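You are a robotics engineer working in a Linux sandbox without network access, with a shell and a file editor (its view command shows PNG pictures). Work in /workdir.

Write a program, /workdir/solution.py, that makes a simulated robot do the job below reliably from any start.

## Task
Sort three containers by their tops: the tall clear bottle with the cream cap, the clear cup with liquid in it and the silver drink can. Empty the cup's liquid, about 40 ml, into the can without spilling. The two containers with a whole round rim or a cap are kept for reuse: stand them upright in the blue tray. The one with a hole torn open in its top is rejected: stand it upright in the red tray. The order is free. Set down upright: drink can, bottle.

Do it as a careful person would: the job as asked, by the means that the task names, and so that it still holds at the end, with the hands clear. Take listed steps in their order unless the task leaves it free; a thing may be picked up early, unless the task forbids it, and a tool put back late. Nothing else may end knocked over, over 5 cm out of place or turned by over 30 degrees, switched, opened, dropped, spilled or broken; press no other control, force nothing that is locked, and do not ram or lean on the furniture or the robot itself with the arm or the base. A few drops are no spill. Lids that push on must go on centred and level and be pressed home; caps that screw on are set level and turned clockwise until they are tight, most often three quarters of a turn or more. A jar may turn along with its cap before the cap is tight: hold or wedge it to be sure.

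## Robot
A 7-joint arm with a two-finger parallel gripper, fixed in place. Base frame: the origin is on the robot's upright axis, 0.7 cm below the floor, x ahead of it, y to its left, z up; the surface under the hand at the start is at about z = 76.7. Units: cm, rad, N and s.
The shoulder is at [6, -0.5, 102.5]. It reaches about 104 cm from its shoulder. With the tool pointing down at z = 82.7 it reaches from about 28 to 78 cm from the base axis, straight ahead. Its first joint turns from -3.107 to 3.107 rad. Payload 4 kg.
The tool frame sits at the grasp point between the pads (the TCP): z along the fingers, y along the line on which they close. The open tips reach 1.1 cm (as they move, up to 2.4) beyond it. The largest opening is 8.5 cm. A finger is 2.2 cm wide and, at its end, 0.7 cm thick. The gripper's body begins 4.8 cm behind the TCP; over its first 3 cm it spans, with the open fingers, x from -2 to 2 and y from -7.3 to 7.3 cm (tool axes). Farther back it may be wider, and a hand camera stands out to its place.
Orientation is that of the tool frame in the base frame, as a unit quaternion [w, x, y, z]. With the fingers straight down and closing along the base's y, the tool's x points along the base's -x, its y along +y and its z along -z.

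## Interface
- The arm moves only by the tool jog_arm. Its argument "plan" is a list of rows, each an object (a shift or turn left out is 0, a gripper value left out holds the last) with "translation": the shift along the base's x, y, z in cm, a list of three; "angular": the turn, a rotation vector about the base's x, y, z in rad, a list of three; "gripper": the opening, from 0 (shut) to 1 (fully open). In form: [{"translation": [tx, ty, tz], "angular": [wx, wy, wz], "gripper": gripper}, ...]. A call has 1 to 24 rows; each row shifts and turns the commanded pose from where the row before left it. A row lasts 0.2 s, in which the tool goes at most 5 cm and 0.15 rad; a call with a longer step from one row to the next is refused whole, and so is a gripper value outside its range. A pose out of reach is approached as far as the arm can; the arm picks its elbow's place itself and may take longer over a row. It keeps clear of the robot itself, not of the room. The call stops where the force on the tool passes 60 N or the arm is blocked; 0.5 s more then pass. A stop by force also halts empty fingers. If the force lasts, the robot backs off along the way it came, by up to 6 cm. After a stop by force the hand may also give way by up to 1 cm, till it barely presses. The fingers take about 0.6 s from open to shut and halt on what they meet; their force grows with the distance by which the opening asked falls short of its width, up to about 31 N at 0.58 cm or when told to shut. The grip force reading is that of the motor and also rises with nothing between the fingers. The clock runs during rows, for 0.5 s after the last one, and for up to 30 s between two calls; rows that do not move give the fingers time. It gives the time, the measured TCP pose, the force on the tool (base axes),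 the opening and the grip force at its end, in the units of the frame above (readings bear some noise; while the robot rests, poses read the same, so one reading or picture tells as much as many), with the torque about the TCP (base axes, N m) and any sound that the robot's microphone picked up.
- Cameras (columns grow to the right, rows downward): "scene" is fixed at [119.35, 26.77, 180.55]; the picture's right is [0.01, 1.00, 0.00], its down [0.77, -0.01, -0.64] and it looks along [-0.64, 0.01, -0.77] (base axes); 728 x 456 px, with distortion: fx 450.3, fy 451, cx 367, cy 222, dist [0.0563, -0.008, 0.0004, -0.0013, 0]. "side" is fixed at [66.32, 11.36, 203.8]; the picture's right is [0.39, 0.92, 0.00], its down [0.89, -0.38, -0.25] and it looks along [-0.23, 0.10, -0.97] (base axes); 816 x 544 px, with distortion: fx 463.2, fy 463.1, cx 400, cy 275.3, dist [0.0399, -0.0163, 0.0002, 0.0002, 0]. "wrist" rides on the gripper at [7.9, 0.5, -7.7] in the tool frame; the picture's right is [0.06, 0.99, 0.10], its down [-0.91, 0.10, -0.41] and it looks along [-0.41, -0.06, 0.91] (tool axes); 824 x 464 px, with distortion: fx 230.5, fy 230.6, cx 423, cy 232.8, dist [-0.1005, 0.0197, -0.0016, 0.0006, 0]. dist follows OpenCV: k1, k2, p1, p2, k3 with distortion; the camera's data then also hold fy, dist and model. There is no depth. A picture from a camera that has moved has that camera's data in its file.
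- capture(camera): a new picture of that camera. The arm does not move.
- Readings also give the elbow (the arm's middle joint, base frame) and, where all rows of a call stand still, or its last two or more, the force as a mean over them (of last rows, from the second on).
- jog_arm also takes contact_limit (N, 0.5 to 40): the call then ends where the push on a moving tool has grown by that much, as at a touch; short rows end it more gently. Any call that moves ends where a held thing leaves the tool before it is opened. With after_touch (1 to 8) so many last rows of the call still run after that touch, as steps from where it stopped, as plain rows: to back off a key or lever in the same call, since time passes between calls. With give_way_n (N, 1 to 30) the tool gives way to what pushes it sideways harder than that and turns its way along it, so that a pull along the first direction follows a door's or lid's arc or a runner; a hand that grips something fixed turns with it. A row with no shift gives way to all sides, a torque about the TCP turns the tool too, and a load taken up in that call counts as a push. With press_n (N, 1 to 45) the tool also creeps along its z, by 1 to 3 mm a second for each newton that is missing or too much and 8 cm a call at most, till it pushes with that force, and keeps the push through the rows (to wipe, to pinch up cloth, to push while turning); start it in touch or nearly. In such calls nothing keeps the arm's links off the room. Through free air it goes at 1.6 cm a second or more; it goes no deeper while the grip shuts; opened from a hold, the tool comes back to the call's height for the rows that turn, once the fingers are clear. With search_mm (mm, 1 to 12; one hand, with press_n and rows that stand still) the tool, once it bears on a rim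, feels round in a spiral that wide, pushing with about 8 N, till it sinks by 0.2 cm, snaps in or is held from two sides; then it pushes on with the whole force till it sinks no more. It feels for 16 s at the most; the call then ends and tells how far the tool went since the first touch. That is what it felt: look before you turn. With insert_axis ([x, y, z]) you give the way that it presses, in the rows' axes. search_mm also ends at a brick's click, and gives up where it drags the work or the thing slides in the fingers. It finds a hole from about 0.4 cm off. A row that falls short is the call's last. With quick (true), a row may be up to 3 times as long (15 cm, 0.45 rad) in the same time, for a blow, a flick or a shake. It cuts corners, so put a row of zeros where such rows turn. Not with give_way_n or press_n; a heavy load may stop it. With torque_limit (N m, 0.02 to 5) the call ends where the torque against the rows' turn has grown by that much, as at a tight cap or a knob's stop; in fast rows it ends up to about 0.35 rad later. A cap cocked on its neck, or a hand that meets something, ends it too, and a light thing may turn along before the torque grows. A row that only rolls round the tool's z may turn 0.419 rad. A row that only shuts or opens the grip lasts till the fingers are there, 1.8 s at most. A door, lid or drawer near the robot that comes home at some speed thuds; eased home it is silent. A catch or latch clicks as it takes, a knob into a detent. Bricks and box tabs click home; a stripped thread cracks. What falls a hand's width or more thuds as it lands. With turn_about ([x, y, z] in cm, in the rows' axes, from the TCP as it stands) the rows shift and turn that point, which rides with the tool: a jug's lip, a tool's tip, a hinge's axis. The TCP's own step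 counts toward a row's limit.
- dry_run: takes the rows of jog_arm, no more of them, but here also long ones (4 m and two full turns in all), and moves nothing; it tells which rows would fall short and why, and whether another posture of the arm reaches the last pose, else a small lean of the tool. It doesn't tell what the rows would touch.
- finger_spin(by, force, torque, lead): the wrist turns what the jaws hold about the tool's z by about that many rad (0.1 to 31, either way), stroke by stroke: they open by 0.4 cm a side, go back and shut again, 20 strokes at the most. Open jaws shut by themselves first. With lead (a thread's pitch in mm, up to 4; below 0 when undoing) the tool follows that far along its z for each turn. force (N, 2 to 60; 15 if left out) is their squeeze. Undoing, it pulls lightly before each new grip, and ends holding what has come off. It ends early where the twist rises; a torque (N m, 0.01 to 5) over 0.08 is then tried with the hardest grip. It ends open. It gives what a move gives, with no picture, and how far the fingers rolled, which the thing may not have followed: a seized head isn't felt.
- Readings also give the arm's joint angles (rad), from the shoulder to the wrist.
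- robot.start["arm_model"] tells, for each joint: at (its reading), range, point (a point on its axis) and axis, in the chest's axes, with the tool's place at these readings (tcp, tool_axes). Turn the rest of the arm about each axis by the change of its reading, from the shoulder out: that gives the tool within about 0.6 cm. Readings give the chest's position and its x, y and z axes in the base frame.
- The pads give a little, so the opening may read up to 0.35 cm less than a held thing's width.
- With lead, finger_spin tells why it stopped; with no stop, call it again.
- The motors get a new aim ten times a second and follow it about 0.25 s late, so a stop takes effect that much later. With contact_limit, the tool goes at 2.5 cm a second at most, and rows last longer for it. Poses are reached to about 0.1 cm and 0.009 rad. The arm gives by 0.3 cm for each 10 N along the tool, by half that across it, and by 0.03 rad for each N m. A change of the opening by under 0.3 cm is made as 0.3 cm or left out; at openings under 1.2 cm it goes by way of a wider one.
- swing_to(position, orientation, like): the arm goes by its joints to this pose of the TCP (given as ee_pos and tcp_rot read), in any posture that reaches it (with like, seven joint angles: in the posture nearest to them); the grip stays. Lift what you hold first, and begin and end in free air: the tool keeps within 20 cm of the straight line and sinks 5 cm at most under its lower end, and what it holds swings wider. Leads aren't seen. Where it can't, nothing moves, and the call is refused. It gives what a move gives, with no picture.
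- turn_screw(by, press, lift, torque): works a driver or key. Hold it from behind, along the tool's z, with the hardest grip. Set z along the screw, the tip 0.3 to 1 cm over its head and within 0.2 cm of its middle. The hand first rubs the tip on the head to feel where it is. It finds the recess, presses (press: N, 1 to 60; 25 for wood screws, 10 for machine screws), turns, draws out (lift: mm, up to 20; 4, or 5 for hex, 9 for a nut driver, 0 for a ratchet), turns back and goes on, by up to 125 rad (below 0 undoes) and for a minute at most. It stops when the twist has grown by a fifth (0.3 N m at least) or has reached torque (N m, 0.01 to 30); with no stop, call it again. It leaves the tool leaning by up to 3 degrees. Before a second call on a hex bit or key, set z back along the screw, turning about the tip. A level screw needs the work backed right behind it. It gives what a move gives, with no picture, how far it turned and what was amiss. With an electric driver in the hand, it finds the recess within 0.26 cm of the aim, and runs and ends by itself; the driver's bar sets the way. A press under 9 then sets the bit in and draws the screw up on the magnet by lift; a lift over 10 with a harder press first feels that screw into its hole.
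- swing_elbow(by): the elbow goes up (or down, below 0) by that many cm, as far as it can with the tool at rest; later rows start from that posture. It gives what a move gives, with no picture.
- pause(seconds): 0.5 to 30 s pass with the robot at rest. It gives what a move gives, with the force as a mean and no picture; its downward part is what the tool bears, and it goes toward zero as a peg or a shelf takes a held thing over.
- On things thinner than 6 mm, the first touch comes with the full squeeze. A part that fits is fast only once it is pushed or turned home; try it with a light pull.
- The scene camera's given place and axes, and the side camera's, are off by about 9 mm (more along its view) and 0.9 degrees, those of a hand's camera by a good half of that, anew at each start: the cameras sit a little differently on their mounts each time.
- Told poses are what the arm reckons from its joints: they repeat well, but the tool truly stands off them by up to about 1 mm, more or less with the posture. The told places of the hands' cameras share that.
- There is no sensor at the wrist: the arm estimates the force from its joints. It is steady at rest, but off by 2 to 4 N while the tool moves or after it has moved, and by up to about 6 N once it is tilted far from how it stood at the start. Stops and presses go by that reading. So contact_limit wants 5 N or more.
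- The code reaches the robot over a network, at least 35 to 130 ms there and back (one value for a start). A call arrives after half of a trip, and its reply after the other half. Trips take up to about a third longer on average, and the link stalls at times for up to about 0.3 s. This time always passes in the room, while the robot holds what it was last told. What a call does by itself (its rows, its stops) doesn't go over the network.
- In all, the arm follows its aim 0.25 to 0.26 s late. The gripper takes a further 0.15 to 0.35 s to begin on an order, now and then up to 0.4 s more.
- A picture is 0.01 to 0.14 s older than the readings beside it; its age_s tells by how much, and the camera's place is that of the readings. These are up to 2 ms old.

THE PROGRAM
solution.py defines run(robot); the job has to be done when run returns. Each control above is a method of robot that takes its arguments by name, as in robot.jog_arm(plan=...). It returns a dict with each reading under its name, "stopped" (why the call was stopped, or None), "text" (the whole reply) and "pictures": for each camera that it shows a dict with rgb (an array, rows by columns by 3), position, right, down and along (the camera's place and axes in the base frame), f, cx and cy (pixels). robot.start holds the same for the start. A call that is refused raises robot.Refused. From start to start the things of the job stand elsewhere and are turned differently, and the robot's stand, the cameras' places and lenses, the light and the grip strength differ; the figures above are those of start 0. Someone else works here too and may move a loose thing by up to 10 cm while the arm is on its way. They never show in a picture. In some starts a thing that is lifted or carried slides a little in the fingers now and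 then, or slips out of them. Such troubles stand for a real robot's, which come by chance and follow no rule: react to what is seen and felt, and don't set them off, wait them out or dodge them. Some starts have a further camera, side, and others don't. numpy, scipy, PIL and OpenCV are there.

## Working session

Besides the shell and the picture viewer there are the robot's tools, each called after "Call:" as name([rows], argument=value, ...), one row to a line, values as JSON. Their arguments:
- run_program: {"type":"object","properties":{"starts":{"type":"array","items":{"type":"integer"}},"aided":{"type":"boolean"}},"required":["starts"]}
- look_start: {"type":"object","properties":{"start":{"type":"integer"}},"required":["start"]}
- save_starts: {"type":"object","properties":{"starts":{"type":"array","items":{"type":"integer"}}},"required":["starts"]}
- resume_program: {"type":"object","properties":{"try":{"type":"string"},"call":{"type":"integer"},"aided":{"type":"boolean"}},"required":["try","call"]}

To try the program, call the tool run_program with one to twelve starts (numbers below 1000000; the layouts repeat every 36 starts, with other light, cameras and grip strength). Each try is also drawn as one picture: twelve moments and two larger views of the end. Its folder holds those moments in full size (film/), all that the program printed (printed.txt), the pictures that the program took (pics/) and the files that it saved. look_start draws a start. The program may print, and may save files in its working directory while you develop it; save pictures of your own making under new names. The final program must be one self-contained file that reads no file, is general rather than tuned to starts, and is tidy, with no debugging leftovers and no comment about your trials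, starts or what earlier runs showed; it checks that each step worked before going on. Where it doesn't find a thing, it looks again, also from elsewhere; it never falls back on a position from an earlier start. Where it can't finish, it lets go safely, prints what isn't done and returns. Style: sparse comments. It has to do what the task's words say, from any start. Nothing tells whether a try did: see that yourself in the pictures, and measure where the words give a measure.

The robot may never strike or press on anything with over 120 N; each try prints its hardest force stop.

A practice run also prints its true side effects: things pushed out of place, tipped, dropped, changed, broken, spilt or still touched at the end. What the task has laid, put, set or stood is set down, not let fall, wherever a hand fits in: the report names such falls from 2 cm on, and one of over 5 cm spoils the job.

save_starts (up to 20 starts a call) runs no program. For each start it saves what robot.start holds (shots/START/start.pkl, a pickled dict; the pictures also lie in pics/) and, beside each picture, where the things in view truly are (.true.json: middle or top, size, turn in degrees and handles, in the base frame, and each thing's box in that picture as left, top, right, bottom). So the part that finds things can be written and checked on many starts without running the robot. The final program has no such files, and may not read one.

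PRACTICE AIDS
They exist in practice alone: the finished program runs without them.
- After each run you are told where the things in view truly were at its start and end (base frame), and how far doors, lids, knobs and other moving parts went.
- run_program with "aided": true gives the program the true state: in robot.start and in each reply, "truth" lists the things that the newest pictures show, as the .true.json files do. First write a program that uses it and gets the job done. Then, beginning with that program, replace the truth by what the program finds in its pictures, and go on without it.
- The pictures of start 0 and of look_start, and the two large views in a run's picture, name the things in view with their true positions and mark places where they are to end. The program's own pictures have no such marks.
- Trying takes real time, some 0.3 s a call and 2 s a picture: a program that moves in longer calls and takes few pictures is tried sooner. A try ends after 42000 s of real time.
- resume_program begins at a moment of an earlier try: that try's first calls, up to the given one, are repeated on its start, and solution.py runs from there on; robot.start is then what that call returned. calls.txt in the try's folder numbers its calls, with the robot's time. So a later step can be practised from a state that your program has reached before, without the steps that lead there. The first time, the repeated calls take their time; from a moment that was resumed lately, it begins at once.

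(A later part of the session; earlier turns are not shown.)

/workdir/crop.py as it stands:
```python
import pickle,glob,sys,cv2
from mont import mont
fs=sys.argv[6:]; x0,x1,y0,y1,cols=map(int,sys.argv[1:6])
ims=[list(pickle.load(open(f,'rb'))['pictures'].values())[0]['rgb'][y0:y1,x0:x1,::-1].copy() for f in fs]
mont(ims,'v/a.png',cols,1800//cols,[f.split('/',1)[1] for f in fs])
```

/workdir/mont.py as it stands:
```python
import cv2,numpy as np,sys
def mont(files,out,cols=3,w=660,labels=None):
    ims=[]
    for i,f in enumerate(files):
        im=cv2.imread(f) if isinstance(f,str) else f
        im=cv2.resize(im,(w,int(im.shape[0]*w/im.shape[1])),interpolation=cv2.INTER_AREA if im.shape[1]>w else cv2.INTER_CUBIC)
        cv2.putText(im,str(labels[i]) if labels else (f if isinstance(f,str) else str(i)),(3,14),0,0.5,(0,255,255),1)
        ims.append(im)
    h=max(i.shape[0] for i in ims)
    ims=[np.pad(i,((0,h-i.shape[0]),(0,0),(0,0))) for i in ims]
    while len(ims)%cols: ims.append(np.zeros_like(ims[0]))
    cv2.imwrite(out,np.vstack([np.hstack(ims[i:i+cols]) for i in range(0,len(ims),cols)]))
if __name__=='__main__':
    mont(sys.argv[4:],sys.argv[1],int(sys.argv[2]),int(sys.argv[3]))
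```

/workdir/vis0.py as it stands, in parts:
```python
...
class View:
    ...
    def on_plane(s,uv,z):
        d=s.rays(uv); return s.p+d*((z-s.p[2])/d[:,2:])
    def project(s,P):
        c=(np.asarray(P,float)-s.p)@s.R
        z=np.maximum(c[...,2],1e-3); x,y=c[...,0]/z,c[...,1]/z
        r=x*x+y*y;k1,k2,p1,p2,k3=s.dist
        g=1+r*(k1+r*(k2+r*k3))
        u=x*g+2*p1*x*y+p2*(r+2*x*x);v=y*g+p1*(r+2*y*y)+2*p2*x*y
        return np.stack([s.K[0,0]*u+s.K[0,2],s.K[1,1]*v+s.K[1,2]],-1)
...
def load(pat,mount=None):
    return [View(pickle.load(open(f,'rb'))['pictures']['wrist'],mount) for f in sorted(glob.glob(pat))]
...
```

Call:
run_program(starts=[0,36,72,108], aided=true)

```text
start 0: the program ran to its end; ended at 46 s after 24 calls; force stops 0; side effects: rinse cup is still touched; picture: runs/008_start0/film.png
truly, at the start (base frame, cm): alcohol dipping cup middle [38.8, -4.4, 79.7], turned -113.0 degrees; empty drink can middle [30.3, 12.0, 84.0], turned 58.0 degrees; blue sorting tray middle [39.7, 37.9, 78.7], turned -9.0 degrees; red sorting tray middle [30.7, 69.4, 78.7], turned 176.0 degrees; alcohol bottle middle [86.7, 24.3, 86.3], turned -157.0 degrees
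truly, at the end (base frame, cm): alcohol dipping cup middle [34.0, 8.5, 95.8], turned -61.0 degrees; empty drink can middle [30.3, 12.1, 84.0], turned 58.0 degrees; blue sorting tray middle [39.7, 37.9, 78.7], turned -9.0 degrees; red sorting tray middle [30.7, 69.4, 78.7], turned 176.0 degrees; alcohol bottle middle [86.7, 24.3, 86.3], turned -157.0 degrees; grey heating plate cord middle [55.2, -1.8, 77.4]; grey heating plate plug middle [55.2, 24.6, 79.8], turned -1.0 degrees; white charging lead middle [62.5, 15.6, 81.0]; power strip switch middle [59.3, 24.5, 79.6], turned to -11.0 degrees (shut -11.0, open 11.0); white charging plug middle [62.7, 2.5, 77.1], turned 84.0 degrees; grey USB plug middle [63.0, 24.5, 84.0], turned -1.0 degrees; yellow power strip middle [60.8, 24.5, 78.1], turned -1.0 degrees; white phone charger middle [63.0, 24.5, 80.9], turned -1.0 degrees; blue test phone middle [62.6, -5.2, 77.1], turned 89.0 degrees; brown power strip cord middle [52.5, -19.5, 77.3]; black iron plug middle [66.6, 24.4, 79.8], turned -1.0 degrees
truly, parts that move: heating plate switch turns from -11 (shut) to 11 (open) degrees: -11 at the start, -11 to -11 on the way, -11 at the end; power strip switch turns from -11 (shut) to 11 (open) degrees: -11 at the start, -11 to -11 on the way, -11 at the end
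PARAMS {'back': 0.3, 'h': 0.4, 'rate': 20}
inhand [ 1.546 -0.099 -1.565]

start 36: the program ran to its end; ended at 39 s after 24 calls; force stops 0; side effects: rinse cup is still touched; picture: runs/008_start36/film.png
truly, at the start (base frame, cm): alcohol dipping cup middle [38.8, -4.4, 79.7], turned -114.0 degrees; empty drink can middle [30.3, 12.0, 84.0], turned 58.0 degrees; blue sorting tray middle [39.7, 37.8, 78.7], turned -9.0 degrees; red sorting tray middle [30.7, 69.4, 78.7], turned 176.0 degrees; alcohol bottle middle [86.7, 24.2, 86.3], turned -157.0 degrees
truly, at the end (base frame, cm): alcohol dipping cup middle [33.9, 8.7, 95.6], turned -60.0 degrees; empty drink can middle [30.3, 12.0, 84.0], turned 58.0 degrees; blue sorting tray middle [39.7, 37.8, 78.7], turned -9.0 degrees; red sorting tray middle [30.7, 69.4, 78.7], turned 176.0 degrees; alcohol bottle middle [86.7, 24.2, 86.3], turned -157.0 degrees; grey heating plate cord middle [55.2, -1.8, 77.4]; grey heating plate plug middle [55.2, 24.6, 79.8], turned -1.0 degrees; white charging lead middle [62.5, 15.6, 81.0]; power strip switch middle [59.3, 24.5, 79.6], turned to -11.0 degrees (shut -11.0, open 11.0); white charging plug middle [62.7, 2.5, 77.1], turned 84.0 degrees; grey USB plug middle [63.0, 24.5, 84.0], turned -1.0 degrees; yellow power strip middle [60.8, 24.5, 78.1], turned -1.0 degrees; white phone charger middle [63.0, 24.5, 80.9], turned -1.0 degrees; blue test phone middle [62.6, -5.2, 77.1], turned 89.0 degrees; brown power strip cord middle [52.5, -19.5, 77.3]; black iron plug middle [66.6, 24.4, 79.8], turned -1.0 degrees
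truly, parts that move: heating plate switch turns from -11 (shut) to 11 (open) degrees: -11 at the start, -11 to -11 on the way, -11 at the end; power strip switch turns from -11 (shut) to 11 (open) degrees: -11 at the start, -11 to -11 on the way, -11 at the end
PARAMS {'back': 0.1, 'h': 0.4, 'rate': 8}
inhand [ 1.626  0.    -1.626]

start 72: the program ran to its end; ended at 50 s after 25 calls; force stops 0; side effects: rinse cup is still touched; picture: runs/008_start72/film.png
truly, at the start (base frame, cm): alcohol dipping cup middle [38.8, -4.4, 79.7], turned -114.0 degrees; empty drink can middle [30.3, 12.0, 84.0], turned 58.0 degrees; blue sorting tray middle [39.7, 37.8, 78.7], turned -9.0 degrees; red sorting tray middle [30.7, 69.4, 78.7], turned 176.0 degrees; alcohol bottle middle [86.7, 24.2, 86.3], turned -157.0 degrees; grey heating plate cord middle [55.2, -1.8, 77.4]; white charging lead middle [62.5, 15.6, 81.0]; white charging plug middle [62.7, 2.5, 77.1], turned 84.0 degrees; blue test phone middle [62.6, -5.2, 77.1], turned 89.0 degrees; grey USB plug middle [63.0, 24.5, 84.0], turned -1.0 degrees; grey heating plate plug middle [55.2, 24.6, 79.8], turned -1.0 degrees; brown power strip cord middle [52.5, -19.5, 77.3]; clear screw pot middle [69.6, -1.9, 78.1], turned -91.0 degrees; white phone charger middle [63.0, 24.5, 80.9], turned -1.0 degrees; power strip switch middle [59.3, 24.5, 79.6], turned to -11.0 degrees (shut -11.0, open 11.0); heating plate switch middle [58.2, -26.9, 81.6], turned to -11.0 degrees (shut -11.0, open 11.0)
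truly, at the end (base frame, cm): alcohol dipping cup middle [33.6, 9.1, 95.7], turned -61.0 degrees; empty drink can middle [30.2, 12.0, 84.0], turned 58.0 degrees; blue sorting tray middle [39.7, 37.8, 78.7], turned -9.0 degrees; red sorting tray middle [30.7, 69.4, 78.7], turned 176.0 degrees; alcohol bottle middle [86.7, 24.2, 86.3], turned -157.0 degrees; grey heating plate cord middle [55.2, -1.8, 77.4]; grey heating plate plug middle [55.2, 24.6, 79.8], turned -1.0 degrees; white charging lead middle [62.5, 15.6, 81.0]; power strip switch middle [59.3, 24.5, 79.6], turned to -11.0 degrees (shut -11.0, open 11.0); grey USB plug middle [63.0, 24.5, 84.0], turned -1.0 degrees; white charging plug middle [62.7, 2.5, 77.1], turned 84.0 degrees; yellow power strip middle [60.8, 24.5, 78.1], turned -1.0 degrees; white phone charger middle [63.0, 24.5, 80.9], turned -1.0 degrees; blue test phone middle [62.6, -5.2, 77.1], turned 89.0 degrees; brown power strip cord middle [52.5, -19.5, 77.3]; black iron plug middle [66.6, 24.4, 79.8], turned -1.0 degrees
truly, parts that move: power strip switch turns from -11 (shut) to 11 (open) degrees: -11 at the start, -11 to -11 on the way, -11 at the end; heating plate switch turns from -11 (shut) to 11 (open) degrees: -11 at the start, -11 to -11 on the way, -11 at the end
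PARAMS {'back': -0.2, 'h': 0.4, 'rate': 3}
inhand [ 1.617 -0.099 -1.636]

start 108: the program ran to its end; ended at 52 s after 25 calls; force stops 0; side effects: rinse cup is still touched; picture: runs/008_start108/film.png
truly, at the start (base frame, cm): alcohol dipping cup middle [38.8, -4.4, 79.7], turned -114.0 degrees; empty drink can middle [30.3, 12.0, 84.0], turned 58.0 degrees; blue sorting tray middle [39.7, 37.8, 78.7], turned -9.0 degrees; red sorting tray middle [30.7, 69.4, 78.7], turned 176.0 degrees; alcohol bottle middle [86.7, 24.2, 86.3], turned -157.0 degrees
truly, at the end (base frame, cm): alcohol dipping cup middle [32.9, 9.7, 95.7], turned -61.0 degrees; empty drink can middle [30.3, 12.0, 84.0], turned 58.0 degrees; blue sorting tray middle [39.7, 37.8, 78.7], turned -9.0 degrees; red sorting tray middle [30.7, 69.4, 78.7], turned 176.0 degrees; alcohol bottle middle [86.7, 24.2, 86.3], turned -157.0 degrees; grey heating plate plug middle [55.2, 24.6, 79.8], turned -1.0 degrees; grey heating plate cord middle [55.2, -1.8, 77.4]; white charging lead middle [62.5, 15.6, 81.0]; power strip switch middle [59.3, 24.5, 79.6], turned to -11.0 degrees (shut -11.0, open 11.0); grey USB plug middle [63.0, 24.5, 84.0], turned -1.0 degrees; white charging plug middle [62.7, 2.5, 77.1], turned 84.0 degrees; yellow power strip middle [60.8, 24.5, 78.1], turned -1.0 degrees; white phone charger middle [63.0, 24.5, 80.9], turned -1.0 degrees; blue test phone middle [62.6, -5.2, 77.1], turned 89.0 degrees; brown power strip cord middle [52.5, -19.5, 77.3]; black iron plug middle [66.6, 24.4, 79.8], turned -1.0 degrees
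truly, parts that move: heating plate switch turns from -11 (shut) to 11 (open) degrees: -11 at the start, -11 to -11 on the way, -11 at the end; power strip switch turns from -11 (shut) to 11 (open) degrees: -11 at the start, -11 to -11 on the way, -11 at the end
PARAMS {'back': -1.2, 'h': 0.4, 'rate': 3}
inhand [ 1.617 -0.099 -1.636]
```

```bash
cd /workdir; grep PARAMS runs/008*/printed.txt; python3 crop.py 250 650 60 380 4 runs/008_start{0,36,72,108}/06*.pkl runs/008_start{0,36,72,108}/09*.pkl
```

```text
runs/008_start0/printed.txt:PARAMS {'back': 0.3, 'h': 0.4, 'rate': 20}
runs/008_start108/printed.txt:PARAMS {'back': -1.2, 'h': 0.4, 'rate': 3}
runs/008_start36/printed.txt:PARAMS {'back': 0.1, 'h': 0.4, 'rate': 8}
runs/008_start72/printed.txt:PARAMS {'back': -0.2, 'h': 0.4, 'rate': 3}
```

View /workdir/v/a.png

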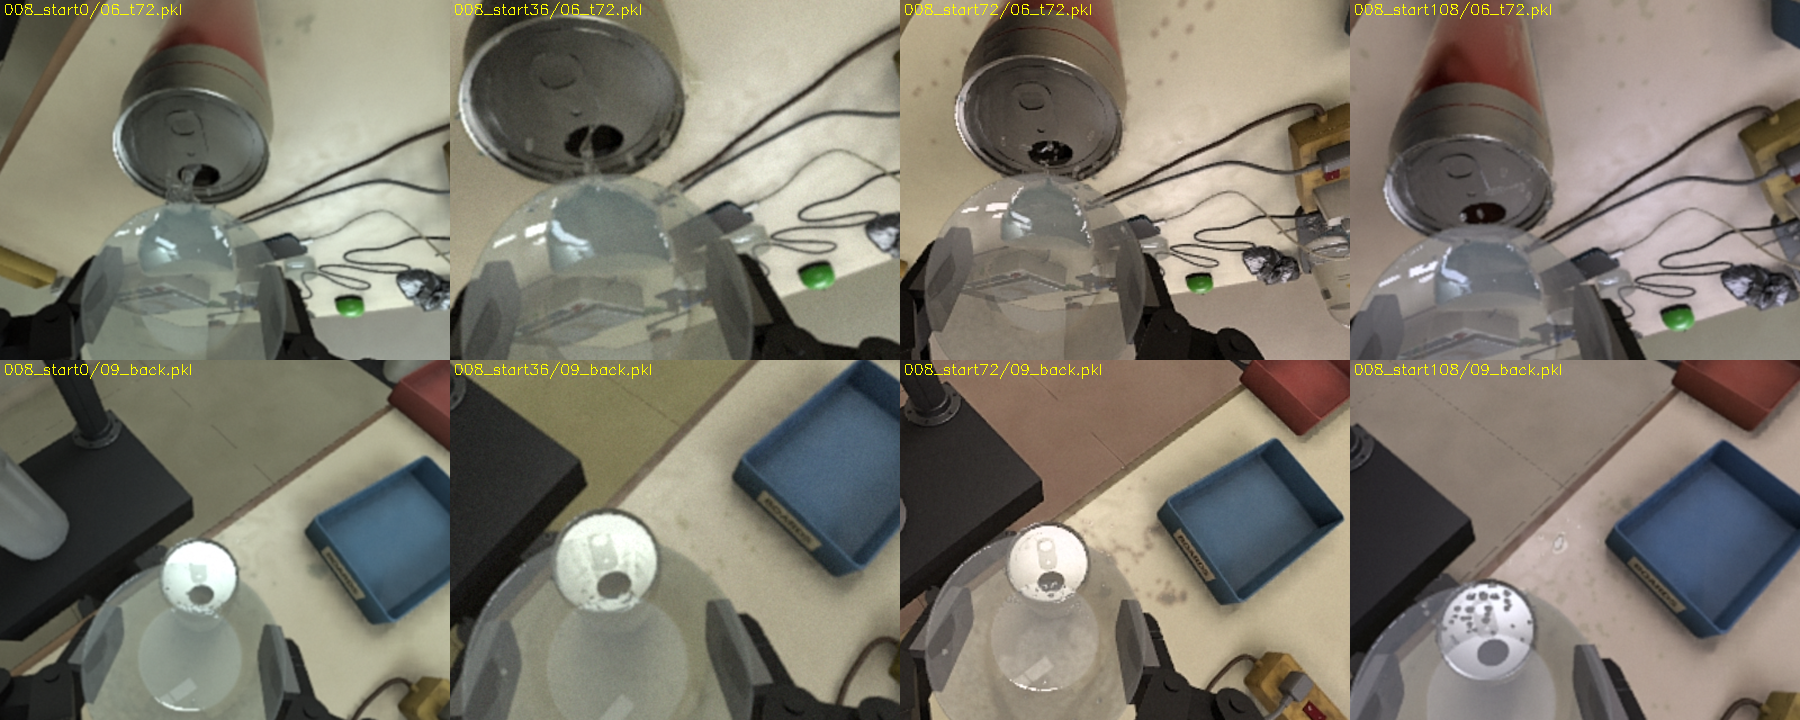

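```bash
cd /workdir && cat > g1.py <<'E'
from vis0 import *
V=load('runs/004_start0/*.pkl')
m=np.r_[0.085,-0.526,-0.255,np.radians([-0.657,-0.171,-0.085])]
for v in V: v.mount=m
ims=[]
for v,z in ((V[2],80.7),(V[2],77.0)):
    a,b=np.meshgrid(np.arange(-13,13,.04),np.arange(-10,10,.04));y=np.radians(81)
    P=np.array([39.7,37.9,z])+a[...,None]*[np.cos(y),np.sin(y),0]+b[...,None]*[np.sin(y),-np.cos(y),0]
    uv=v.project(P).astype(np.float32)
    im=cv2.remap(v.rgb,uv[...,0],uv[...,1],cv2.INTER_CUBIC)[...,::-1].copy()
    im[::25,::5]=(0,0,255);im[::5,::25]=(0,0,255);ims.append(im)
cv2.imwrite('v/a.png',np.hstack(ims))
s=pickle.load(open('shots/0/start.pkl','rb'))['pictures']
a,b=View(s['scene']),View(s['side'])
for z in (74,76,78): print(a.on_plane([[331,146]],z),b.on_plane([[327,163]],z))
E
python3 g1.py
```

```text
[[-5.332 15.514 74.   ]] [[-6.682 18.238 74.   ]]
[[-2.991 15.725 76.   ]] [[-5.557 18.132 76.   ]]
[[-0.651 15.936 78.   ]] [[-4.432 18.026 78.   ]]
```

View /workdir/v/a.png

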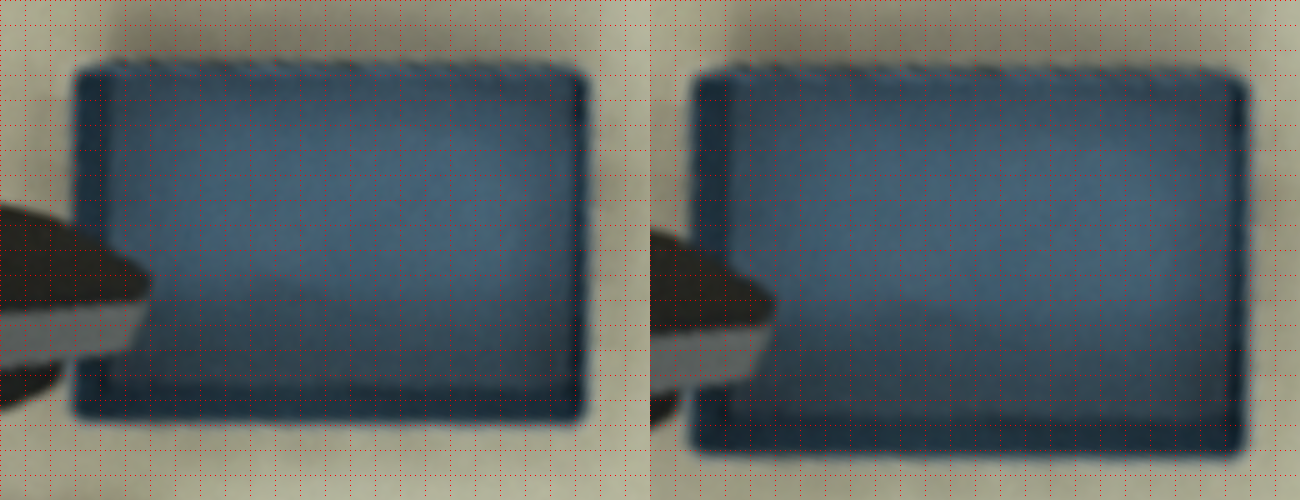

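```bash
cd /workdir && mkdir -p src && cat > src/p0_head.py <<'E'
"""Empty the cup into the can, then stand cup and bottle in the blue tray and the can in the red one.

Lengths are in cm; headings, pitches and tilts are in degrees.
"""
from dataclasses import dataclass, field

import cv2
import numpy as np
from scipy.optimize import least_squares
from scipy.sparse import coo_matrix
from scipy.sparse.csgraph import connected_components
from scipy.spatial.transform import Rotation

UP = np.array([0.0, 0.0, 1.0])


class Trouble(Exception):
    """A step did not work out."""


@dataclass(eq=False)
class Thing:
    """An upright round container, placed by the middle of its top."""
    name: str
    radius: float
    girth: float
    height: float
    grip_depth: float
    grip_width: float
    pitches: tuple
    raised: float = 0.0
    top: np.ndarray = None
    hole: np.ndarray = None


@dataclass(eq=False)
class Tray:
    """A tray, placed by the middle of its rim and the heading of its long side."""
    name: str
    channel: int
    half: np.ndarray = field(default_factory=lambda: np.array([10.3, 7.1]))
    height: float = 4.0
    top: np.ndarray = None
    heading: float = 0.0

    def outside(self, points):
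        """Level distance beyond the rim; negative inside."""
        d = np.abs(((points - self.top) @ rot_z(np.radians(self.heading)))[..., :2]) - self.half
        return norm(np.maximum(d, 0)) + np.minimum(d.max(-1), 0)


def norm(v):
    return np.linalg.norm(v, axis=-1)


def unit(v):
    return v / np.maximum(norm(v), 1e-9)[..., None]


def wrap(degrees):
    return (degrees + 180) % 360 - 180


def level(heading):
    a = np.radians(heading)
    return np.stack([np.cos(a), np.sin(a), np.zeros_like(a)], -1)


def axis_turn(angle, i, j):
    m = np.zeros(np.shape(angle) + (3, 3))
    m[..., 3 - i - j, 3 - i - j] = 1
    m[..., i, i] = m[..., j, j] = np.cos(angle)
    m[..., j, i] = np.sin(angle)
    m[..., i, j] = -np.sin(angle)
    return m


def rot_z(angle):
    return axis_turn(angle, 0, 1)


def rot_y(angle):
    return axis_turn(angle, 2, 0)


E
cat > src/p1_kin.py <<'E'
# ---------------------------------------------------------------- the arm

SHOULDER = np.array([6.0, 0.0, 102.5])
UPPER_ARM, FOREARM, HAND = 42.08, 31.44, 30.95
JOINT_ENDS = np.array([3.054, 2.199, 3.054, 2.531, 3.054, 2.042, 3.054])
ELBOW_TWISTS = np.linspace(-1.05, 1.05, 15)
MAST = np.array([-7.0, 17.5])
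CAMERA = np.array([7.9, 0.0, -7.8])
CAMERA_DIP = 25
OPEN = 8.5
HALF_ROLL = np.diag([-1.0, -1.0, 1.0])


def bearing(p):
    return np.degrees(np.arctan2(p[1] - SHOULDER[1], p[0] - SHOULDER[0]))


def tool(heading, pitch):
    """Tool axes for fingers that point `pitch` below the level and close level, the camera on top."""
    return rot_z(np.radians(heading)) @ rot_y(np.radians(90.0 + pitch)) @ HALF_ROLL


def heading_of(R):
    return np.degrees(np.arctan2(R[..., 0, 1], -R[..., 1, 1]))


def forward(q):
    upper = rot_z(q[..., 0]) @ rot_y(q[..., 1])
    fore = upper @ rot_z(-q[..., 2]) @ rot_y(q[..., 3])
    hand = fore @ rot_z(-q[..., 4]) @ rot_y(q[..., 5]) @ rot_z(-q[..., 6]) @ HALF_ROLL
    return SHOULDER + UPPER_ARM * upper[..., 2] + FOREARM * fore[..., 2] + HAND * hand[..., 2], hand


def postures(poses):
    """Joint angles and their strain for each pose, over the elbow twists and both bends of the wrist."""
    p, R = (np.array(x)[:, None] for x in zip(*poses))
    wrist = p - HAND * R[..., 2] - SHOULDER
    span, out = norm(wrist), np.maximum(norm(wrist[..., :2]), 1e-6)
    q4 = np.arccos(np.clip((span ** 2 - UPPER_ARM ** 2 - FOREARM ** 2) / (2 * UPPER_ARM * FOREARM), -1, 1))
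    q3 = np.tile(ELBOW_TWISTS, 2)
    bend = np.repeat([1, -1], len(ELBOW_TWISTS))
    skew = np.arcsin(np.clip(FOREARM * np.sin(q4) * np.sin(q3) / out, -1, 1))
    q1 = np.arctan2(wrist[..., 1], wrist[..., 0]) + skew
    q2 = (np.arctan2(out * np.cos(skew), wrist[..., 2])
          - np.arctan2(FOREARM * np.sin(q4) * np.cos(q3), UPPER_ARM + FOREARM * np.cos(q4)))
    upper = rot_z(q1) @ rot_y(q2)
    m = np.swapaxes(upper @ rot_z(-q3) @ rot_y(q4), -1, -2) @ R @ HALF_ROLL
    q5 = -np.arctan2(bend * m[..., 1, 2], bend * m[..., 0, 2])
    q6 = bend * np.arccos(np.clip(m[..., 2, 2], -1, 1))
    q7 = -np.arctan2(bend * m[..., 2, 1], -bend * m[..., 2, 0])
    q = np.stack(np.broadcast_arrays(q1, q2, q3, q4, q5, q6, q7), -1)

    margin = JOINT_ENDS - np.abs(q)
    margin[..., 3] = np.minimum(2 * margin[..., 3], q4 - 0.2)
    elbow = SHOULDER + UPPER_ARM * upper[..., 2]
    strain = (3 * (np.maximum(0, 1 - margin / 0.6) ** 2).sum(-1) + 0.5 * q3 ** 2
              + np.maximum(0, 1 - np.abs(q6) / 0.35) + np.maximum(0, 2 - out / 10))
    barred = ((margin.min(-1) < 0.1) | (np.abs(skew) > 1.1) | (out < 10) | (elbow[..., 2] < SHOULDER[2] + 3)
              | (norm(elbow[..., :2] - MAST) < 12) | (norm(wrist[..., :2] + SHOULDER[:2] - MAST) < 14))
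    return q, np.where(barred, np.inf, strain)


@dataclass(eq=False)
class Station:
    """Poses that the arm can run through in one posture."""
    poses: list
    joints: np.ndarray
    cost: float
    heading: float
    pitch: float


def stations(poses, cost, heading, pitch):
    if not np.isfinite(cost):
        return []
    q, strain = postures(poses)
    jump = np.abs(np.diff(q, axis=0)).max((0, 2), initial=0)
    total = np.where(jump < 1.0, cost + strain.max(0) + jump, np.inf)
    best = total.reshape(-1, 5).argmin(1) + np.arange(0, len(total), 5)
    return [Station(poses, q[:, k], total[k], heading, pitch) for k in best if np.isfinite(total[k])]


def swing_cost(q0, q1, laden):
    cost = 0.15 * np.abs(q1 - q0).sum(-1)
    if not laden:
        return cost
    upright = forward(q0)[1][..., 2, :]
    cosine = np.min([(forward(q0 + s * (q1 - q0))[1][..., 2, :] * upright).sum(-1) for s in (0.25, 0.5, 0.75)], 0)
    lean = np.degrees(np.arccos(np.clip(cosine, -1, 1)))
    return np.where(lean < 30, cost + lean / 15, np.inf)


def rank(q, stages, laden):
    """The first stage's stations from which a held thing can go on through the later stages, best first."""
    if not all(stages):
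        return []
    ahead = np.array([s.cost for s in stages[-1]])
    for here, there in zip(stages[-2::-1], stages[:0:-1]):
        entries, pitches = np.array([s.joints[0] for s in there]), np.array([s.pitch for s in there])
        ahead = np.array([s.cost + np.min(swing_cost(s.joints[0], entries[pitches == s.pitch], True)
                                          + ahead[pitches == s.pitch], initial=np.inf) for s in here])
    ahead = ahead + swing_cost(q, np.array([s.joints[0] for s in stages[0]]), laden)
    return [stages[0][k] for k in np.argsort(ahead) if np.isfinite(ahead[k])]


def hand_balls(opening):
    """Balls (x, y, z, radius) in the tool frame that cover fingers, gripper, camera and wrist."""
    h = opening / 2
    finger = [(h + 0.35, z, 0.45) for z in (2.1 - 0.27 * h, 0.3, -0.7, -1.8)]
    finger += [(h + 1.0, -3.2, 1.0), (0.6 * h + 3.2, -5.0, 1.4), (0.4 * h + 4.1, -7.0, 1.5), (3.8, -9.0, 2.2)]
    balls = [(x, side * y, z, r) for y, z, r in finger for x in (-0.7, 0.7) for side in (-1, 1)]
    balls += [(x, y, -5.9, 1.1) for x in (-1, 1) for y in (-3, -1, 1, 3)]
    balls += [(0, 0, -12, 4.2), (0, 0, -17, 4.8), (0, 0, -22, 5), (0, 0, -27, 5.2), (0, 0, -32, 6),
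              (7.9, 0, -8.7, 2.2), (5.5, 2.5, -18, 2.5), (5.5, -2.5, -18, 2.5)]
    return np.array(balls)


class Arm:
    """The robot's controls; keeps the commanded pose, on which the rows build."""

    def __init__(self, robot):
        self.robot = robot
        self.reading = robot.start
        self.p, self.R = self.measured()

    @property
    def joints(self):
        return np.array(self.reading["joint angles"])

    @property
    def width(self):
        return self.reading["grip_width"]

    def measured(self):
        w, x, y, z = self.reading["tcp_rot"]
        return np.array(self.reading["ee_pos"], float), Rotation.from_quat([x, y, z, w]).as_matrix()

    def arrived(self, p, R):
        at, axes = self.measured()
        there = (not self.reading["stopped"] and norm(at - p) < 0.5
                 and Rotation.from_matrix(R @ axes.T).magnitude() < 0.04)
        self.p, self.R = (p, R) if there else (at, axes)
        return there

    def rows(self, poses):
        before = [(self.p, self.R)] + poses[:-1]
        return [{"translation": (p - p0).tolist(), "angular": Rotation.from_matrix(R @ R0.T).as_rotvec().tolist()}
                for (p0, R0), (p, R) in zip(before, poses)]

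    def reaches(self, poses):
        return "fall short" not in self.robot.dry_run(plan=self.rows(poses))["text"]

    def follow(self, poses, **options):
        for k in range(0, len(poses), 24):
            part = poses[k:k + 24]
            self.reading = self.robot.jog_arm(plan=self.rows(part), **options)
            if not self.arrived(*part[-1]):
                return False
        return True

    def move(self, p, R=None, step=2.5, **options):
        """A straight move that eases in and out."""
        turn = Rotation.from_matrix((self.R if R is None else R) @ self.R.T).as_rotvec()
        count = int(max(norm(p - self.p) / step, norm(turn) / 0.09)) + 2
        shares = (1 - np.cos(np.linspace(0, np.pi, count + 1)[1:])) / 2
        return self.follow([(self.p + s * (p - self.p), Rotation.from_rotvec(s * turn).as_matrix() @ self.R)
                            for s in shares], **options)

    def swing(self, p, R, q, pitch=None, splits=3):
        """Go by the joints, in legs short enough to hold the height and, with `pitch`, a held thing upright."""
        shares = np.array([[0.25], [0.5], [0.75]])
        way, axes = forward(self.joints + shares * (q - self.joints))
        off = way - (self.p + shares * (p - self.p))
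        leans = pitch is not None and (axes[:, 2] @ R[2]).min() < np.cos(np.radians(7))
        if splits and (leans or off[:, 2].min() < -1.5 or norm(off).max() > 12):
            via = way[1] - off[1, 2] * UP, axes[1] if pitch is None else tool(heading_of(axes[1]), pitch)
            (choices,), (strain,) = postures([via])
            gap = np.where(np.isfinite(strain), norm(choices - (self.joints + q) / 2), np.inf)
            if gap.min() < 1.2:
                return (self.swing(*via, choices[gap.argmin()], pitch, splits - 1)
                        and self.swing(p, R, q, pitch, splits - 1))
        x, y, z, w = Rotation.from_matrix(R).as_quat().tolist()
        try:
            self.reading = self.robot.swing_to(position=p.tolist(), orientation=[w, x, y, z], like=q.tolist())
        except self.robot.Refused:
            return False
        return self.arrived(p, R)

    def grip(self, opening):
        self.reading = self.robot.jog_arm(plan=[{"gripper": float(np.clip(opening / OPEN, 0, 1))}, {}, {}])

    def rest(self, seconds=0.5):
        self.reading = self.robot.pause(seconds=seconds)


E
cat > src/aided_job.py <<'E'
import pickle, json
NAMES={'cup':'alcohol dipping cup','can':'empty drink can','bottle':'alcohol bottle','blue tray':'blue sorting tray','red tray':'red sorting tray'}
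SURVEY = ([(b, 42, 126, turn, pitch) for b, turn, pitch in
           ((-90, 40, 70), (-50, -50, 75), (-10, 50, 60), (30, -50, 60), (65, 30, 75))]
          + [(b, 68, 126, turn, 42) for b, turn in ((50, -25), (22, 20), (-6, -15), (-34, 20), (-62, -20), (-90, 20))])
class Job:
    def __init__(self, robot):
        self.robot, self.arm = robot, Arm(robot)
        self.cup = Thing("cup", 3.45, 3.5, 6.0, 2.4, 6.8, (40, 48, 56))
        self.can = Thing("can", 2.6, 2.9, 14.5, 3.2, 5.7, (35, 45, 58, 72, 88))
        self.bottle = Thing("bottle", 1.6, 3.4, 18.1, 1.2, 3.2, (15, 25, 35, 45, 55, 70), 1.2)
        self.blue, self.red = Tray("blue tray", 2), Tray("red tray", 0)
        self.things, self.trays = (self.cup, self.can, self.bottle), (self.blue, self.red)
        self.bench = 76.0
        self.held = self.pitch = None

    def update(self, truth):
        T={t['name']:t for t in truth}
        for o in self.things+self.trays:
            t=T.get(NAMES[o.name])
            if t and o is not self.held:
                if t['tilt']>10: o.top=None; continue
                o.top=np.r_[t['centre'][:2],t['foot_top_z'][0]+o.height]
                if o in self.trays: o.heading=t['yaw']+90; self.bench=t['foot_top_z'][0]
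                if o is self.can: o.hole=1.27*level(t['yaw']-90)

    def look(self, tag):
        self.arm.rest()
        self.robot.tag=tag
        self.update(self.robot.capture(camera='wrist')['truth'])

    def crowding(self, poses, opening, but=()):
        balls = hand_balls(opening)
        points = np.array([p + balls[:, :3] @ R.T for p, R in poses])
        gaps = [points[..., 2] - self.bench + 1, norm(points[..., :2] - SHOULDER[:2]) - 6 + np.maximum(0, points[..., 2] - 112)]
        for item in self.things + self.trays:
            if item.top is not None and item is not self.held and item not in but:
                aside = (np.abs(item.outside(points) + 0.1) - 0.3 if item in self.trays
                         else norm(points[..., :2] - item.top[:2]) - item.girth)
                gaps.append(np.hypot(np.maximum(aside, 0), np.maximum(points[..., 2] - item.top[2], 0)))
        gap = (np.min(gaps, 0) - balls[:, 3]).min()
        return np.inf if gap < 0.25 else 2 * max(0, 1 / gap - 0.5)

    def carry_height(self, thing):
        return self.bench + 16.5 + thing.height - thing.grip_depth

    def drops(self, thing, top, pitches, cost=0.0):
        found = []
        low = top - thing.grip_depth * UP
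        line = [np.r_[low[:2], z] for z in np.linspace(self.carry_height(thing), low[2], 7)]
        for pitch in pitches:
            for turn in range(-130, 131, 10):
                heading = bearing(top) + turn
                poses = [(p, tool(heading, pitch)) for p in line]
                extra = self.crowding(poses, OPEN, [thing]) + (turn / 110) ** 4
                found += stations(poses, cost + extra, heading, pitch)
        return found

    def places(self, thing, tray, pitches):
        found = []
        for shift in ((0,) if tray is self.red else (-4.4, 4.4)):
            top = tray.top + shift * level(tray.heading) + (thing.height - tray.height + 0.3) * UP
            if all(o is thing or o.top is None or norm((o.top - top)[:2]) > o.girth + thing.girth + 0.6 for o in self.things):
                found += self.drops(thing, top, pitches)
        return found

    def pour_pose(self, heading, pitch, lip, tilt):
        can, ahead = self.can, level(heading)
        aim = 0.8 * can.hole - 0.35 * ahead
        inset = aim @ ahead + np.sqrt(can.girth ** 2 - norm(np.cross(aim, ahead)) ** 2)
        rise = 0.6 + min(inset * np.tan(np.radians(max(0, 84 - tilt))), (self.cup.height+1) * np.cos(np.radians(min(tilt,84))))
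        R = tool(heading, pitch + tilt)
        return can.top + aim + rise * UP - R @ lip, R

    def lip(self, pitch):
        return tool(0, pitch).T @ [self.cup.radius, 0, self.cup.grip_depth]

    def pours(self, pitches):
        found = []
        for pitch in pitches:
            for turn in range(-150, 151, 10):
                heading = bearing(self.can.top) + turn
                poses = [self.pour_pose(heading, pitch, self.lip(pitch), t) for t in np.linspace(0, 102, 7)]
                poses.insert(0, (np.r_[(self.can.top - 11.5 * level(heading))[:2], self.carry_height(self.cup)], poses[0][1]))
                extra = self.crowding(poses, self.cup.grip_width, [self.cup]) + 0.5 * (1 + unit(self.can.hole) @ level(heading))
                found += stations(poses, extra, heading, pitch)
        return found

    def enter(self, stages):
        for s in rank(self.arm.joints, stages, self.held is not None)[:6]:
            if self.arm.swing(*s.poses[0], s.joints[0], self.pitch) and (len(s.poses)==1 or self.arm.reaches(s.poses[1:])):
                self.robot.log('station',round(s.heading-bearing(s.poses[-1][0])),s.pitch,round(s.cost,2),s.joints[0].round(2))
                return s
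            self.robot.log('STATION FAILED',s.heading,s.pitch,s.joints.round(2))
        raise Trouble("no way")

    def inspect(self, item):
        if item.top is None: raise Trouble('fallen '+item.name)
        found = []
        pitch = self.pitch or (40 if norm((item.top - SHOULDER)[:2]) > 62 else 70)
        for turn in range(-120, 121, 20):
            heading = bearing(item.top) + turn
            size = 12 if item in self.trays else 4
            back = (size+10) if self.held else (8 if pitch==40 else 2)
            poses=[]
            for side in (-1,1):
                R=tool(heading-side*12,pitch)
                p=item.top-back*level(heading)+side*5*level(heading+90)+(18+size)*UP-R@CAMERA
                p[2]=self.carry_height(self.held) if self.held else max(p[2],self.bench+22)
                poses.append((p,R))
            found+=stations(poses,self.crowding(poses,OPEN),heading,pitch)
        s=self.enter([found]);self.look('insA '+item.name);self.arm.move(*s.poses[1]);self.look('insB '+item.name)

    def pick(self, thing, later):
        for _ in range(3):
            self.inspect(thing)
            top=thing.top
            s=self.enter([self.drops(thing,thing.top,thing.pitches)]+later())
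            self.look('hover '+thing.name)
            if norm(thing.top-top)>1: self.robot.log('MOVED at hover'); continue
            self.arm.move(top+3*UP);self.look('pre '+thing.name)
            if norm(thing.top-top)>1: self.robot.log('MOVED at pre'); self.arm.move(s.poses[0][0]); continue
            self.arm.move(thing.top-thing.grip_depth*UP,step=.6,contact_limit=10);self.look('at '+thing.name)
            if norm(thing.top-top)>1: self.robot.log('MOVED at grasp'); self.arm.move(s.poses[0][0]); continue
            self.arm.grip(thing.grip_width+.5);self.arm.grip(thing.grip_width-.3);self.arm.grip(thing.grip_width-.9)
            self.held,self.pitch=thing,s.pitch
            self.carry(self.arm.move(self.arm.p+2*UP,step=.5));self.look('lifted '+thing.name)
            self.carry(self.arm.move(s.poses[0][0],step=1.5));self.look('high '+thing.name)
            return
    def carry(self,ok):
        if not ok: raise Trouble('stopped: %s'%self.arm.reading['stopped'])
    def pour(self):
        for _ in range(3):
            top=self.can.top
            s=self.enter([self.pours([self.pitch]),self.places(self.cup,self.blue,[self.pitch])]);self.look('prepour')
            if norm(self.can.top-top)<1:break
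        P=lambda a,b,n:[self.pour_pose(s.heading,s.pitch,self.lip(s.pitch),t) for t in np.linspace(a,b,n+1)[1:]]
        self.carry(self.arm.move(*P(0,0,1)[0],step=1.2));self.carry(self.arm.follow(P(0,38,14)));self.look('tilted')
        self.carry(self.arm.follow(P(38,46,4)));self.carry(self.arm.follow(P(46,90,24)));self.carry(self.arm.follow(P(90,102,5)));self.arm.rest(2);self.look('poured')
        self.carry(self.arm.follow(P(102,0,20)));self.carry(self.arm.move(*s.poses[0]));self.look('postpour')
    def place(self,thing,tray):
        self.inspect(tray)
        for _ in range(3):
            top=tray.top
            s=self.enter([self.places(thing,tray,[self.pitch])]);self.look('over '+tray.name)
            if norm(tray.top-top)<1:break
        low=s.poses[-1][0]
        self.carry(self.arm.move(low+6*UP,step=1.5));self.look('low '+tray.name)
        self.carry(self.arm.move(low+1.2*UP,step=.6,contact_limit=10))
        self.arm.follow([(low+z*UP,self.arm.R) for z in np.linspace(1.2,-1,20)[1:]],contact_limit=6)
        self.robot.log('touch',self.arm.p-low,self.arm.reading['stopped'])
        self.arm.grip(thing.grip_width+.5);self.arm.grip(OPEN);self.held=self.pitch=None
        self.arm.move(s.poses[0][0],step=1.5);self.look('placed '+thing.name)
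    def run(self):
        self.update(self.robot.start['truth'])
        for b,r,z,turn,pitch in SURVEY:
            R=tool(b+turn,pitch);p=np.r_[(SHOULDER+r*level(b))[:2],z]-R@CAMERA
            self.enter([stations([(p,R)],0,b+turn,pitch)]);self.look('survey')
        self.inspect(self.can)
        for thing,tray in((self.cup,self.blue),(self.can,self.red),(self.bottle,self.blue)):
            try:
                self.pick(thing,lambda:([self.pours(thing.pitches)] if thing is self.cup else [])+[self.places(thing,tray,thing.pitches)])
                if thing is self.cup:self.pour()
                self.place(thing,tray)
            except Trouble as e:
                print(thing.name,e);self.robot.log('TROUBLE',e);self.look('trouble');self.arm.rest(2);self.arm.grip(OPEN);self.held=self.pitch=None
                self.arm.move(np.r_[self.arm.p[:2],108]);self.look('trouble')
        for t in self.things:
            if t.top is not None:self.inspect(t)
def run(robot):
    Job(robot).run()
E
cat > src/dev.py <<'E'


import pickle as _pk, time as _tm
_N={'alcohol dipping cup':'cup','empty drink can':'can','alcohol bottle':'bottle','blue sorting tray':'blue','red sorting tray':'red'}
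class _Spy:
    def __init__(s,robot):
        s._r=robot;s.start=robot.start;s.Refused=robot.Refused;s.tag='';s.n=0;s.last=robot.start;s.f=open('log.txt','w');s.seen={};s.shots=[]
        s.shots.append(dict(n=0,tag='start',pic=robot.start['pictures'].get('wrist'),truth=robot.start.get('truth'),state=s.state()))
    def state(s): return {k:s.last[k] for k in('t','ee_pos','tcp_rot','grip_width','joint angles')}
    def log(s,*a): print('   #',*a,file=s.f,flush=True)
    def __getattr__(s,name):
        fn=getattr(s._r,name)
        def call(**kw):
            s.n+=1
            try:r=fn(**kw)
            except s.Refused as e: s.log('REFUSED',name,e);raise
            if 'ee_pos' in r:
                s.last=r
                extra=[l for l in r['text'].split('\n') if not l.startswith(('t:','ee_pos','tcp_rot','force','mean force','torque','grip_','joint','elbow','chest'))]
                if name!='pause' or extra or r['stopped']: print(s.n,name,r['t'],r['ee_pos'],'F',r['force'],'g',r['grip_width'],r['grip_force'],'q',np.round(r['joint angles'],2).tolist(),('STOP '+r['stopped']) if r['stopped'] else '',('NOTE %s'%extra) if extra else '',file=s.f,flush=True)
            elif name=='dry_run':
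                if 'short' in r['text']: s.log('DRY',r['text'])
            elif name=='capture':
                s.shots.append(dict(n=s.n,tag=s.tag,pic=list(r['pictures'].values())[0],truth=r.get('truth'),state=s.state()))
                ch=[]
                for t in r.get('truth') or []:
                    if t['name'] in _N:
                        v=(t['centre'],t['tilt'])
                        if s.seen.get(t['name'])!=v: ch.append(f"{_N[t['name']]} {t['centre']} tilt {t['tilt']} rel {np.round(np.array(t['centre'])-s.last['ee_pos'],1).tolist()}")
                        s.seen[t['name']]=v
                print(s.n,'capture',s.tag,*ch,file=s.f,flush=True)
            return r
        return call
_run=run
def run(robot):
    global SPY
    SPY=_Spy(robot);t=_tm.process_time()
    try:_run(SPY)
    finally:
        SPY.log('cpu',_tm.process_time()-t)
        _pk.dump(SPY.shots,open('shots.pkl','wb'))
E
cat src/p0_head.py src/p1_kin.py src/aided_job.py src/dev.py > solution.py
cat > plantest.py <<'E'
import json,pickle,time,sys,importlib.util
from solution import *
class Fake:
    def __init__(s,st): s.start=st
for i in range(36):
    st=pickle.load(open(f'shots/{i}/start.pkl','rb'));J=Job(Fake(st))
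    for c in st['pictures']: J.update(json.load(open(f'shots/{i}/pics/000_{c}.true.json'))['things'])
    q=np.array([0,0,0,1.7,0,1,0.]);out=[];t=time.time()
    def d(s): return f"({wrap(s.heading-bearing(s.poses[-1][0])):.0f},{s.pitch},{s.cost:.1f},{'+' if s.joints[0][5]>0 else '-'})"
    for th,tr in((J.cup,J.blue),(J.can,J.red),(J.bottle,J.blue)):
        S=[J.drops(th,th.top,th.pitches)]+([J.pours(th.pitches)] if th is J.cup else [])+[J.places(th,tr,th.pitches)]
        out.append(th.name);laden=False
        while S:
            r=rank(q,S,laden)
            if not r: out.append('NONE %s'%[len(x) for x in S]);break
            s=r[0];out.append(d(s));q=s.joints[0];laden=True;S=[[x for x in y if x.pitch==s.pitch] for y in S[1:]]
        else: th.top=s.poses[-1][0]+th.grip_depth*UP
    print(i,*out,round(time.time()-t,1))
E
python3 plantest.py
```

```text
0 cup (80,56,0.4,+) (96,56,0.7,+) (60,56,0.7,+) can (80,58,0.6,+) (40,58,0.1,+) bottle (30,35,0.1,+) (40,35,0.1,+) 0.9
1 cup (90,56,0.7,+) (86,56,0.8,+) (60,56,0.6,+) can (80,58,0.5,+) (60,58,0.2,+) bottle (40,35,0.1,+) (50,35,0.2,+) 0.9
2 cup (-80,56,0.5,+) (-103,56,1.0,+) (-70,56,0.7,+) can (-70,58,0.3,+) (-60,58,0.2,+) bottle (-30,45,0.1,+) (-60,45,0.2,+) 0.9
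3 cup (80,56,0.4,+) (102,56,1.0,+) (110,56,1.5,+) can (40,88,0.1,+) (40,88,0.1,+) bottle (30,45,0.1,+) (40,45,0.1,+) 1.0
4 cup (-80,56,0.4,+) (-86,56,0.6,+) (-60,56,0.7,+) can (-80,58,0.4,+) (-60,58,0.2,+) bottle (-40,35,0.2,+) (-40,35,0.1,+) 0.9
5 cup (-90,56,0.6,+) (-92,56,1.5,+) (-60,56,0.6,+) can (-80,58,0.4,+) (-60,58,0.2,+) bottle (-40,35,0.2,+) (-60,35,0.2,+) 0.9
6 cup (80,56,0.4,+) (94,56,0.5,+) (50,56,0.6,+) can (50,58,0.2,+) (30,58,0.1,+) bottle (20,45,0.1,+) (30,45,0.1,+) 0.9
7 cup (-80,56,0.4,+) (-86,56,1.7,+) (-90,56,1.0,+) can (-90,35,0.9,+) (-50,35,0.1,+) bottle (-40,35,0.1,+) (-40,35,0.2,+) 0.8
8 cup (90,56,0.7,+) (113,56,1.0,+) (130,56,2.7,+) can (40,88,0.2,+) (40,88,0.1,+) bottle (30,35,0.1,+) (60,35,0.3,+) 0.9
9 cup (80,56,0.4,+) (103,56,1.0,+) (100,56,1.5,+) can (70,72,0.3,+) (50,72,0.1,+) bottle (30,35,0.1,+) (50,35,0.2,+) 0.9
10 cup (100,48,1.3,+) (85,48,0.6,+) (70,48,1.0,+) can (60,72,0.2,+) (40,72,0.1,+) bottle (30,45,0.1,+) (60,45,0.3,+) 0.9
11 cup (-90,56,0.6,+) (-104,56,0.9,+) (-60,56,0.6,+) can (-80,58,0.4,+) (-60,58,0.2,+) bottle (-40,25,0.1,+) (-60,25,0.3,+) 0.9
12 cup (-100,56,0.9,+) (-95,56,0.7,+) (-60,56,0.7,+) can (-80,58,0.4,+) (-60,58,0.2,+) bottle (-30,45,0.1,+) (-70,45,0.3,+) 0.9
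13 cup (110,56,1.3,+) (105,56,0.5,+) (100,56,1.3,+) can (60,72,0.2,+) (50,72,0.1,+) bottle (40,35,0.1,+) (60,35,0.3,+) 0.9
14 cup (90,56,0.7,+) (94,56,0.5,+) (60,56,0.6,+) can (50,58,0.2,+) (30,58,0.1,+) bottle (20,45,0.1,+) (40,45,0.2,+) 0.9
15 cup (-70,56,0.3,+) (-85,56,1.0,+) (-60,56,0.6,+) can (-90,58,0.7,+) (-60,58,0.2,+) bottle (-40,35,0.1,+) (-60,35,0.2,+) 0.9
16 cup (90,56,0.7,+) (93,56,1.1,+) (70,56,0.7,+) can (70,72,0.3,+) (40,72,0.1,+) bottle (40,45,0.1,+) (60,45,0.2,+) 0.9
17 cup (-80,56,0.4,+) (-95,56,1.1,+) (-60,56,0.7,+) can (-90,35,0.8,+) (-60,35,0.2,+) bottle (-40,35,0.1,+) (-50,35,0.1,+) 0.9
18 cup (-90,56,0.7,+) (-86,56,1.0,+) (-70,56,0.5,+) can (-90,45,0.9,+) (-60,45,0.1,+) bottle (-40,35,0.1,+) (-60,35,0.2,+) 0.8
19 cup (-100,56,0.9,+) (-104,56,0.6,+) (-70,56,0.7,+) can (-70,58,0.3,+) (-60,58,0.2,+) bottle (30,15,0.1,-) (60,15,0.3,-) 0.9
20 cup (90,56,0.7,+) (103,56,1.3,+) (60,56,1.4,+) can (90,58,0.7,+) (60,58,0.2,+) bottle (40,25,0.1,+) (70,25,0.6,+) 0.8
21 cup (-90,56,0.8,+) (-104,56,0.6,+) (-110,56,1.5,+) can (-70,45,0.3,+) (-50,45,0.1,+) bottle (-40,35,0.1,+) (-50,35,0.1,+) 1.0
22 cup (-90,56,0.9,+) (-95,56,0.5,+) (-100,56,1.3,+) can (-70,45,0.3,+) (-50,45,0.1,+) bottle (40,15,0.1,-) (60,15,0.4,-) 0.9
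23 cup (70,56,0.3,+) (83,56,1.2,+) (70,56,0.5,+) can (70,58,0.3,+) (50,58,0.1,+) bottle (30,25,0.1,+) (70,25,0.3,+) 0.9
24 cup (100,56,1.3,+) (104,56,0.7,+) (80,56,0.8,+) can (50,72,0.2,+) (40,72,0.1,+) bottle (30,35,0.1,+) (60,35,0.3,+) 0.9
25 cup (-120,56,1.6,+) (-94,56,0.6,+) (-60,56,0.6,+) can (-60,58,0.2,+) (-50,58,0.1,+) bottle (20,15,0.1,-) (60,15,0.3,-) 0.9
26 cup (70,56,0.3,+) (86,56,0.7,+) (100,56,1.2,+) can (80,58,0.5,+) (50,58,0.1,+) bottle (30,35,0.1,+) (40,35,0.1,+) 0.9
27 cup (90,56,0.6,+) (104,56,0.5,+) (80,56,0.8,+) can (50,58,0.2,+) (40,58,0.1,+) bottle (30,35,0.1,+) (40,35,0.1,+) 0.9
28 cup (80,56,0.4,+) (92,56,1.4,+) (70,56,0.5,+) can (60,45,0.2,+) (40,45,0.1,+) bottle (30,25,0.1,+) (60,25,0.2,+) 0.9
29 cup (-70,56,0.3,+) (-97,56,0.7,+) (-60,56,0.5,+) can (-90,45,0.7,+) (-50,45,0.1,+) bottle (-30,35,0.1,+) (-40,35,0.1,+) 0.9
30 cup (90,48,0.7,+) (82,48,1.6,+) (80,48,1.0,+) can (80,45,0.5,+) (40,45,0.1,+) bottle (30,25,0.1,+) (50,25,0.2,+) 0.8
31 cup (70,56,0.3,+) (85,56,0.5,+) (70,56,0.6,+) can (50,72,0.1,+) (40,72,0.1,+) bottle (20,45,0.1,+) (40,45,0.2,+) 0.9
32 cup (-80,56,0.5,+) (-92,56,1.2,+) (-50,56,0.6,+) can (-50,58,0.2,+) (-50,58,0.1,+) bottle (-30,25,0.1,+) (-60,25,0.3,+) 1.0
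33 cup (110,56,1.4,+) (84,56,0.7,+) (70,56,0.7,+) can (70,58,0.3,+) (50,58,0.1,+) bottle (30,45,0.1,+) (60,45,0.3,+) 0.9
34 cup (-90,56,0.8,+) (-84,56,1.2,+) (-60,56,0.5,+) can (-80,45,0.8,+) (-50,45,0.1,+) bottle (-40,35,0.1,+) (-40,35,0.1,+) 0.8
35 cup (90,56,0.7,+) (83,56,1.9,+) (100,56,1.3,+) can (90,35,0.9,+) (50,35,0.1,+) bottle (40,25,0.1,+) (60,25,0.3,+) 0.8
```

```bash
cd /workdir && sed -i 's/(40, 48, 56))/(48, 40, 56))/; s/(35, 45, 58, 72, 88))/(58, 35, 45, 72, 88))/; s/(15, 25, 35, 45, 55, 70), 1.2/(45, 15, 25, 35, 55, 70), 1.2/; s|+ (turn / 110) \*\* 4|+ (turn / 110) ** 4 + abs(pitch - thing.pitches[0]) / 30|' src/aided_job.py && cat src/p0_head.py src/p1_kin.py src/aided_job.py src/dev.py > solution.py
```

```text
(no output)
```

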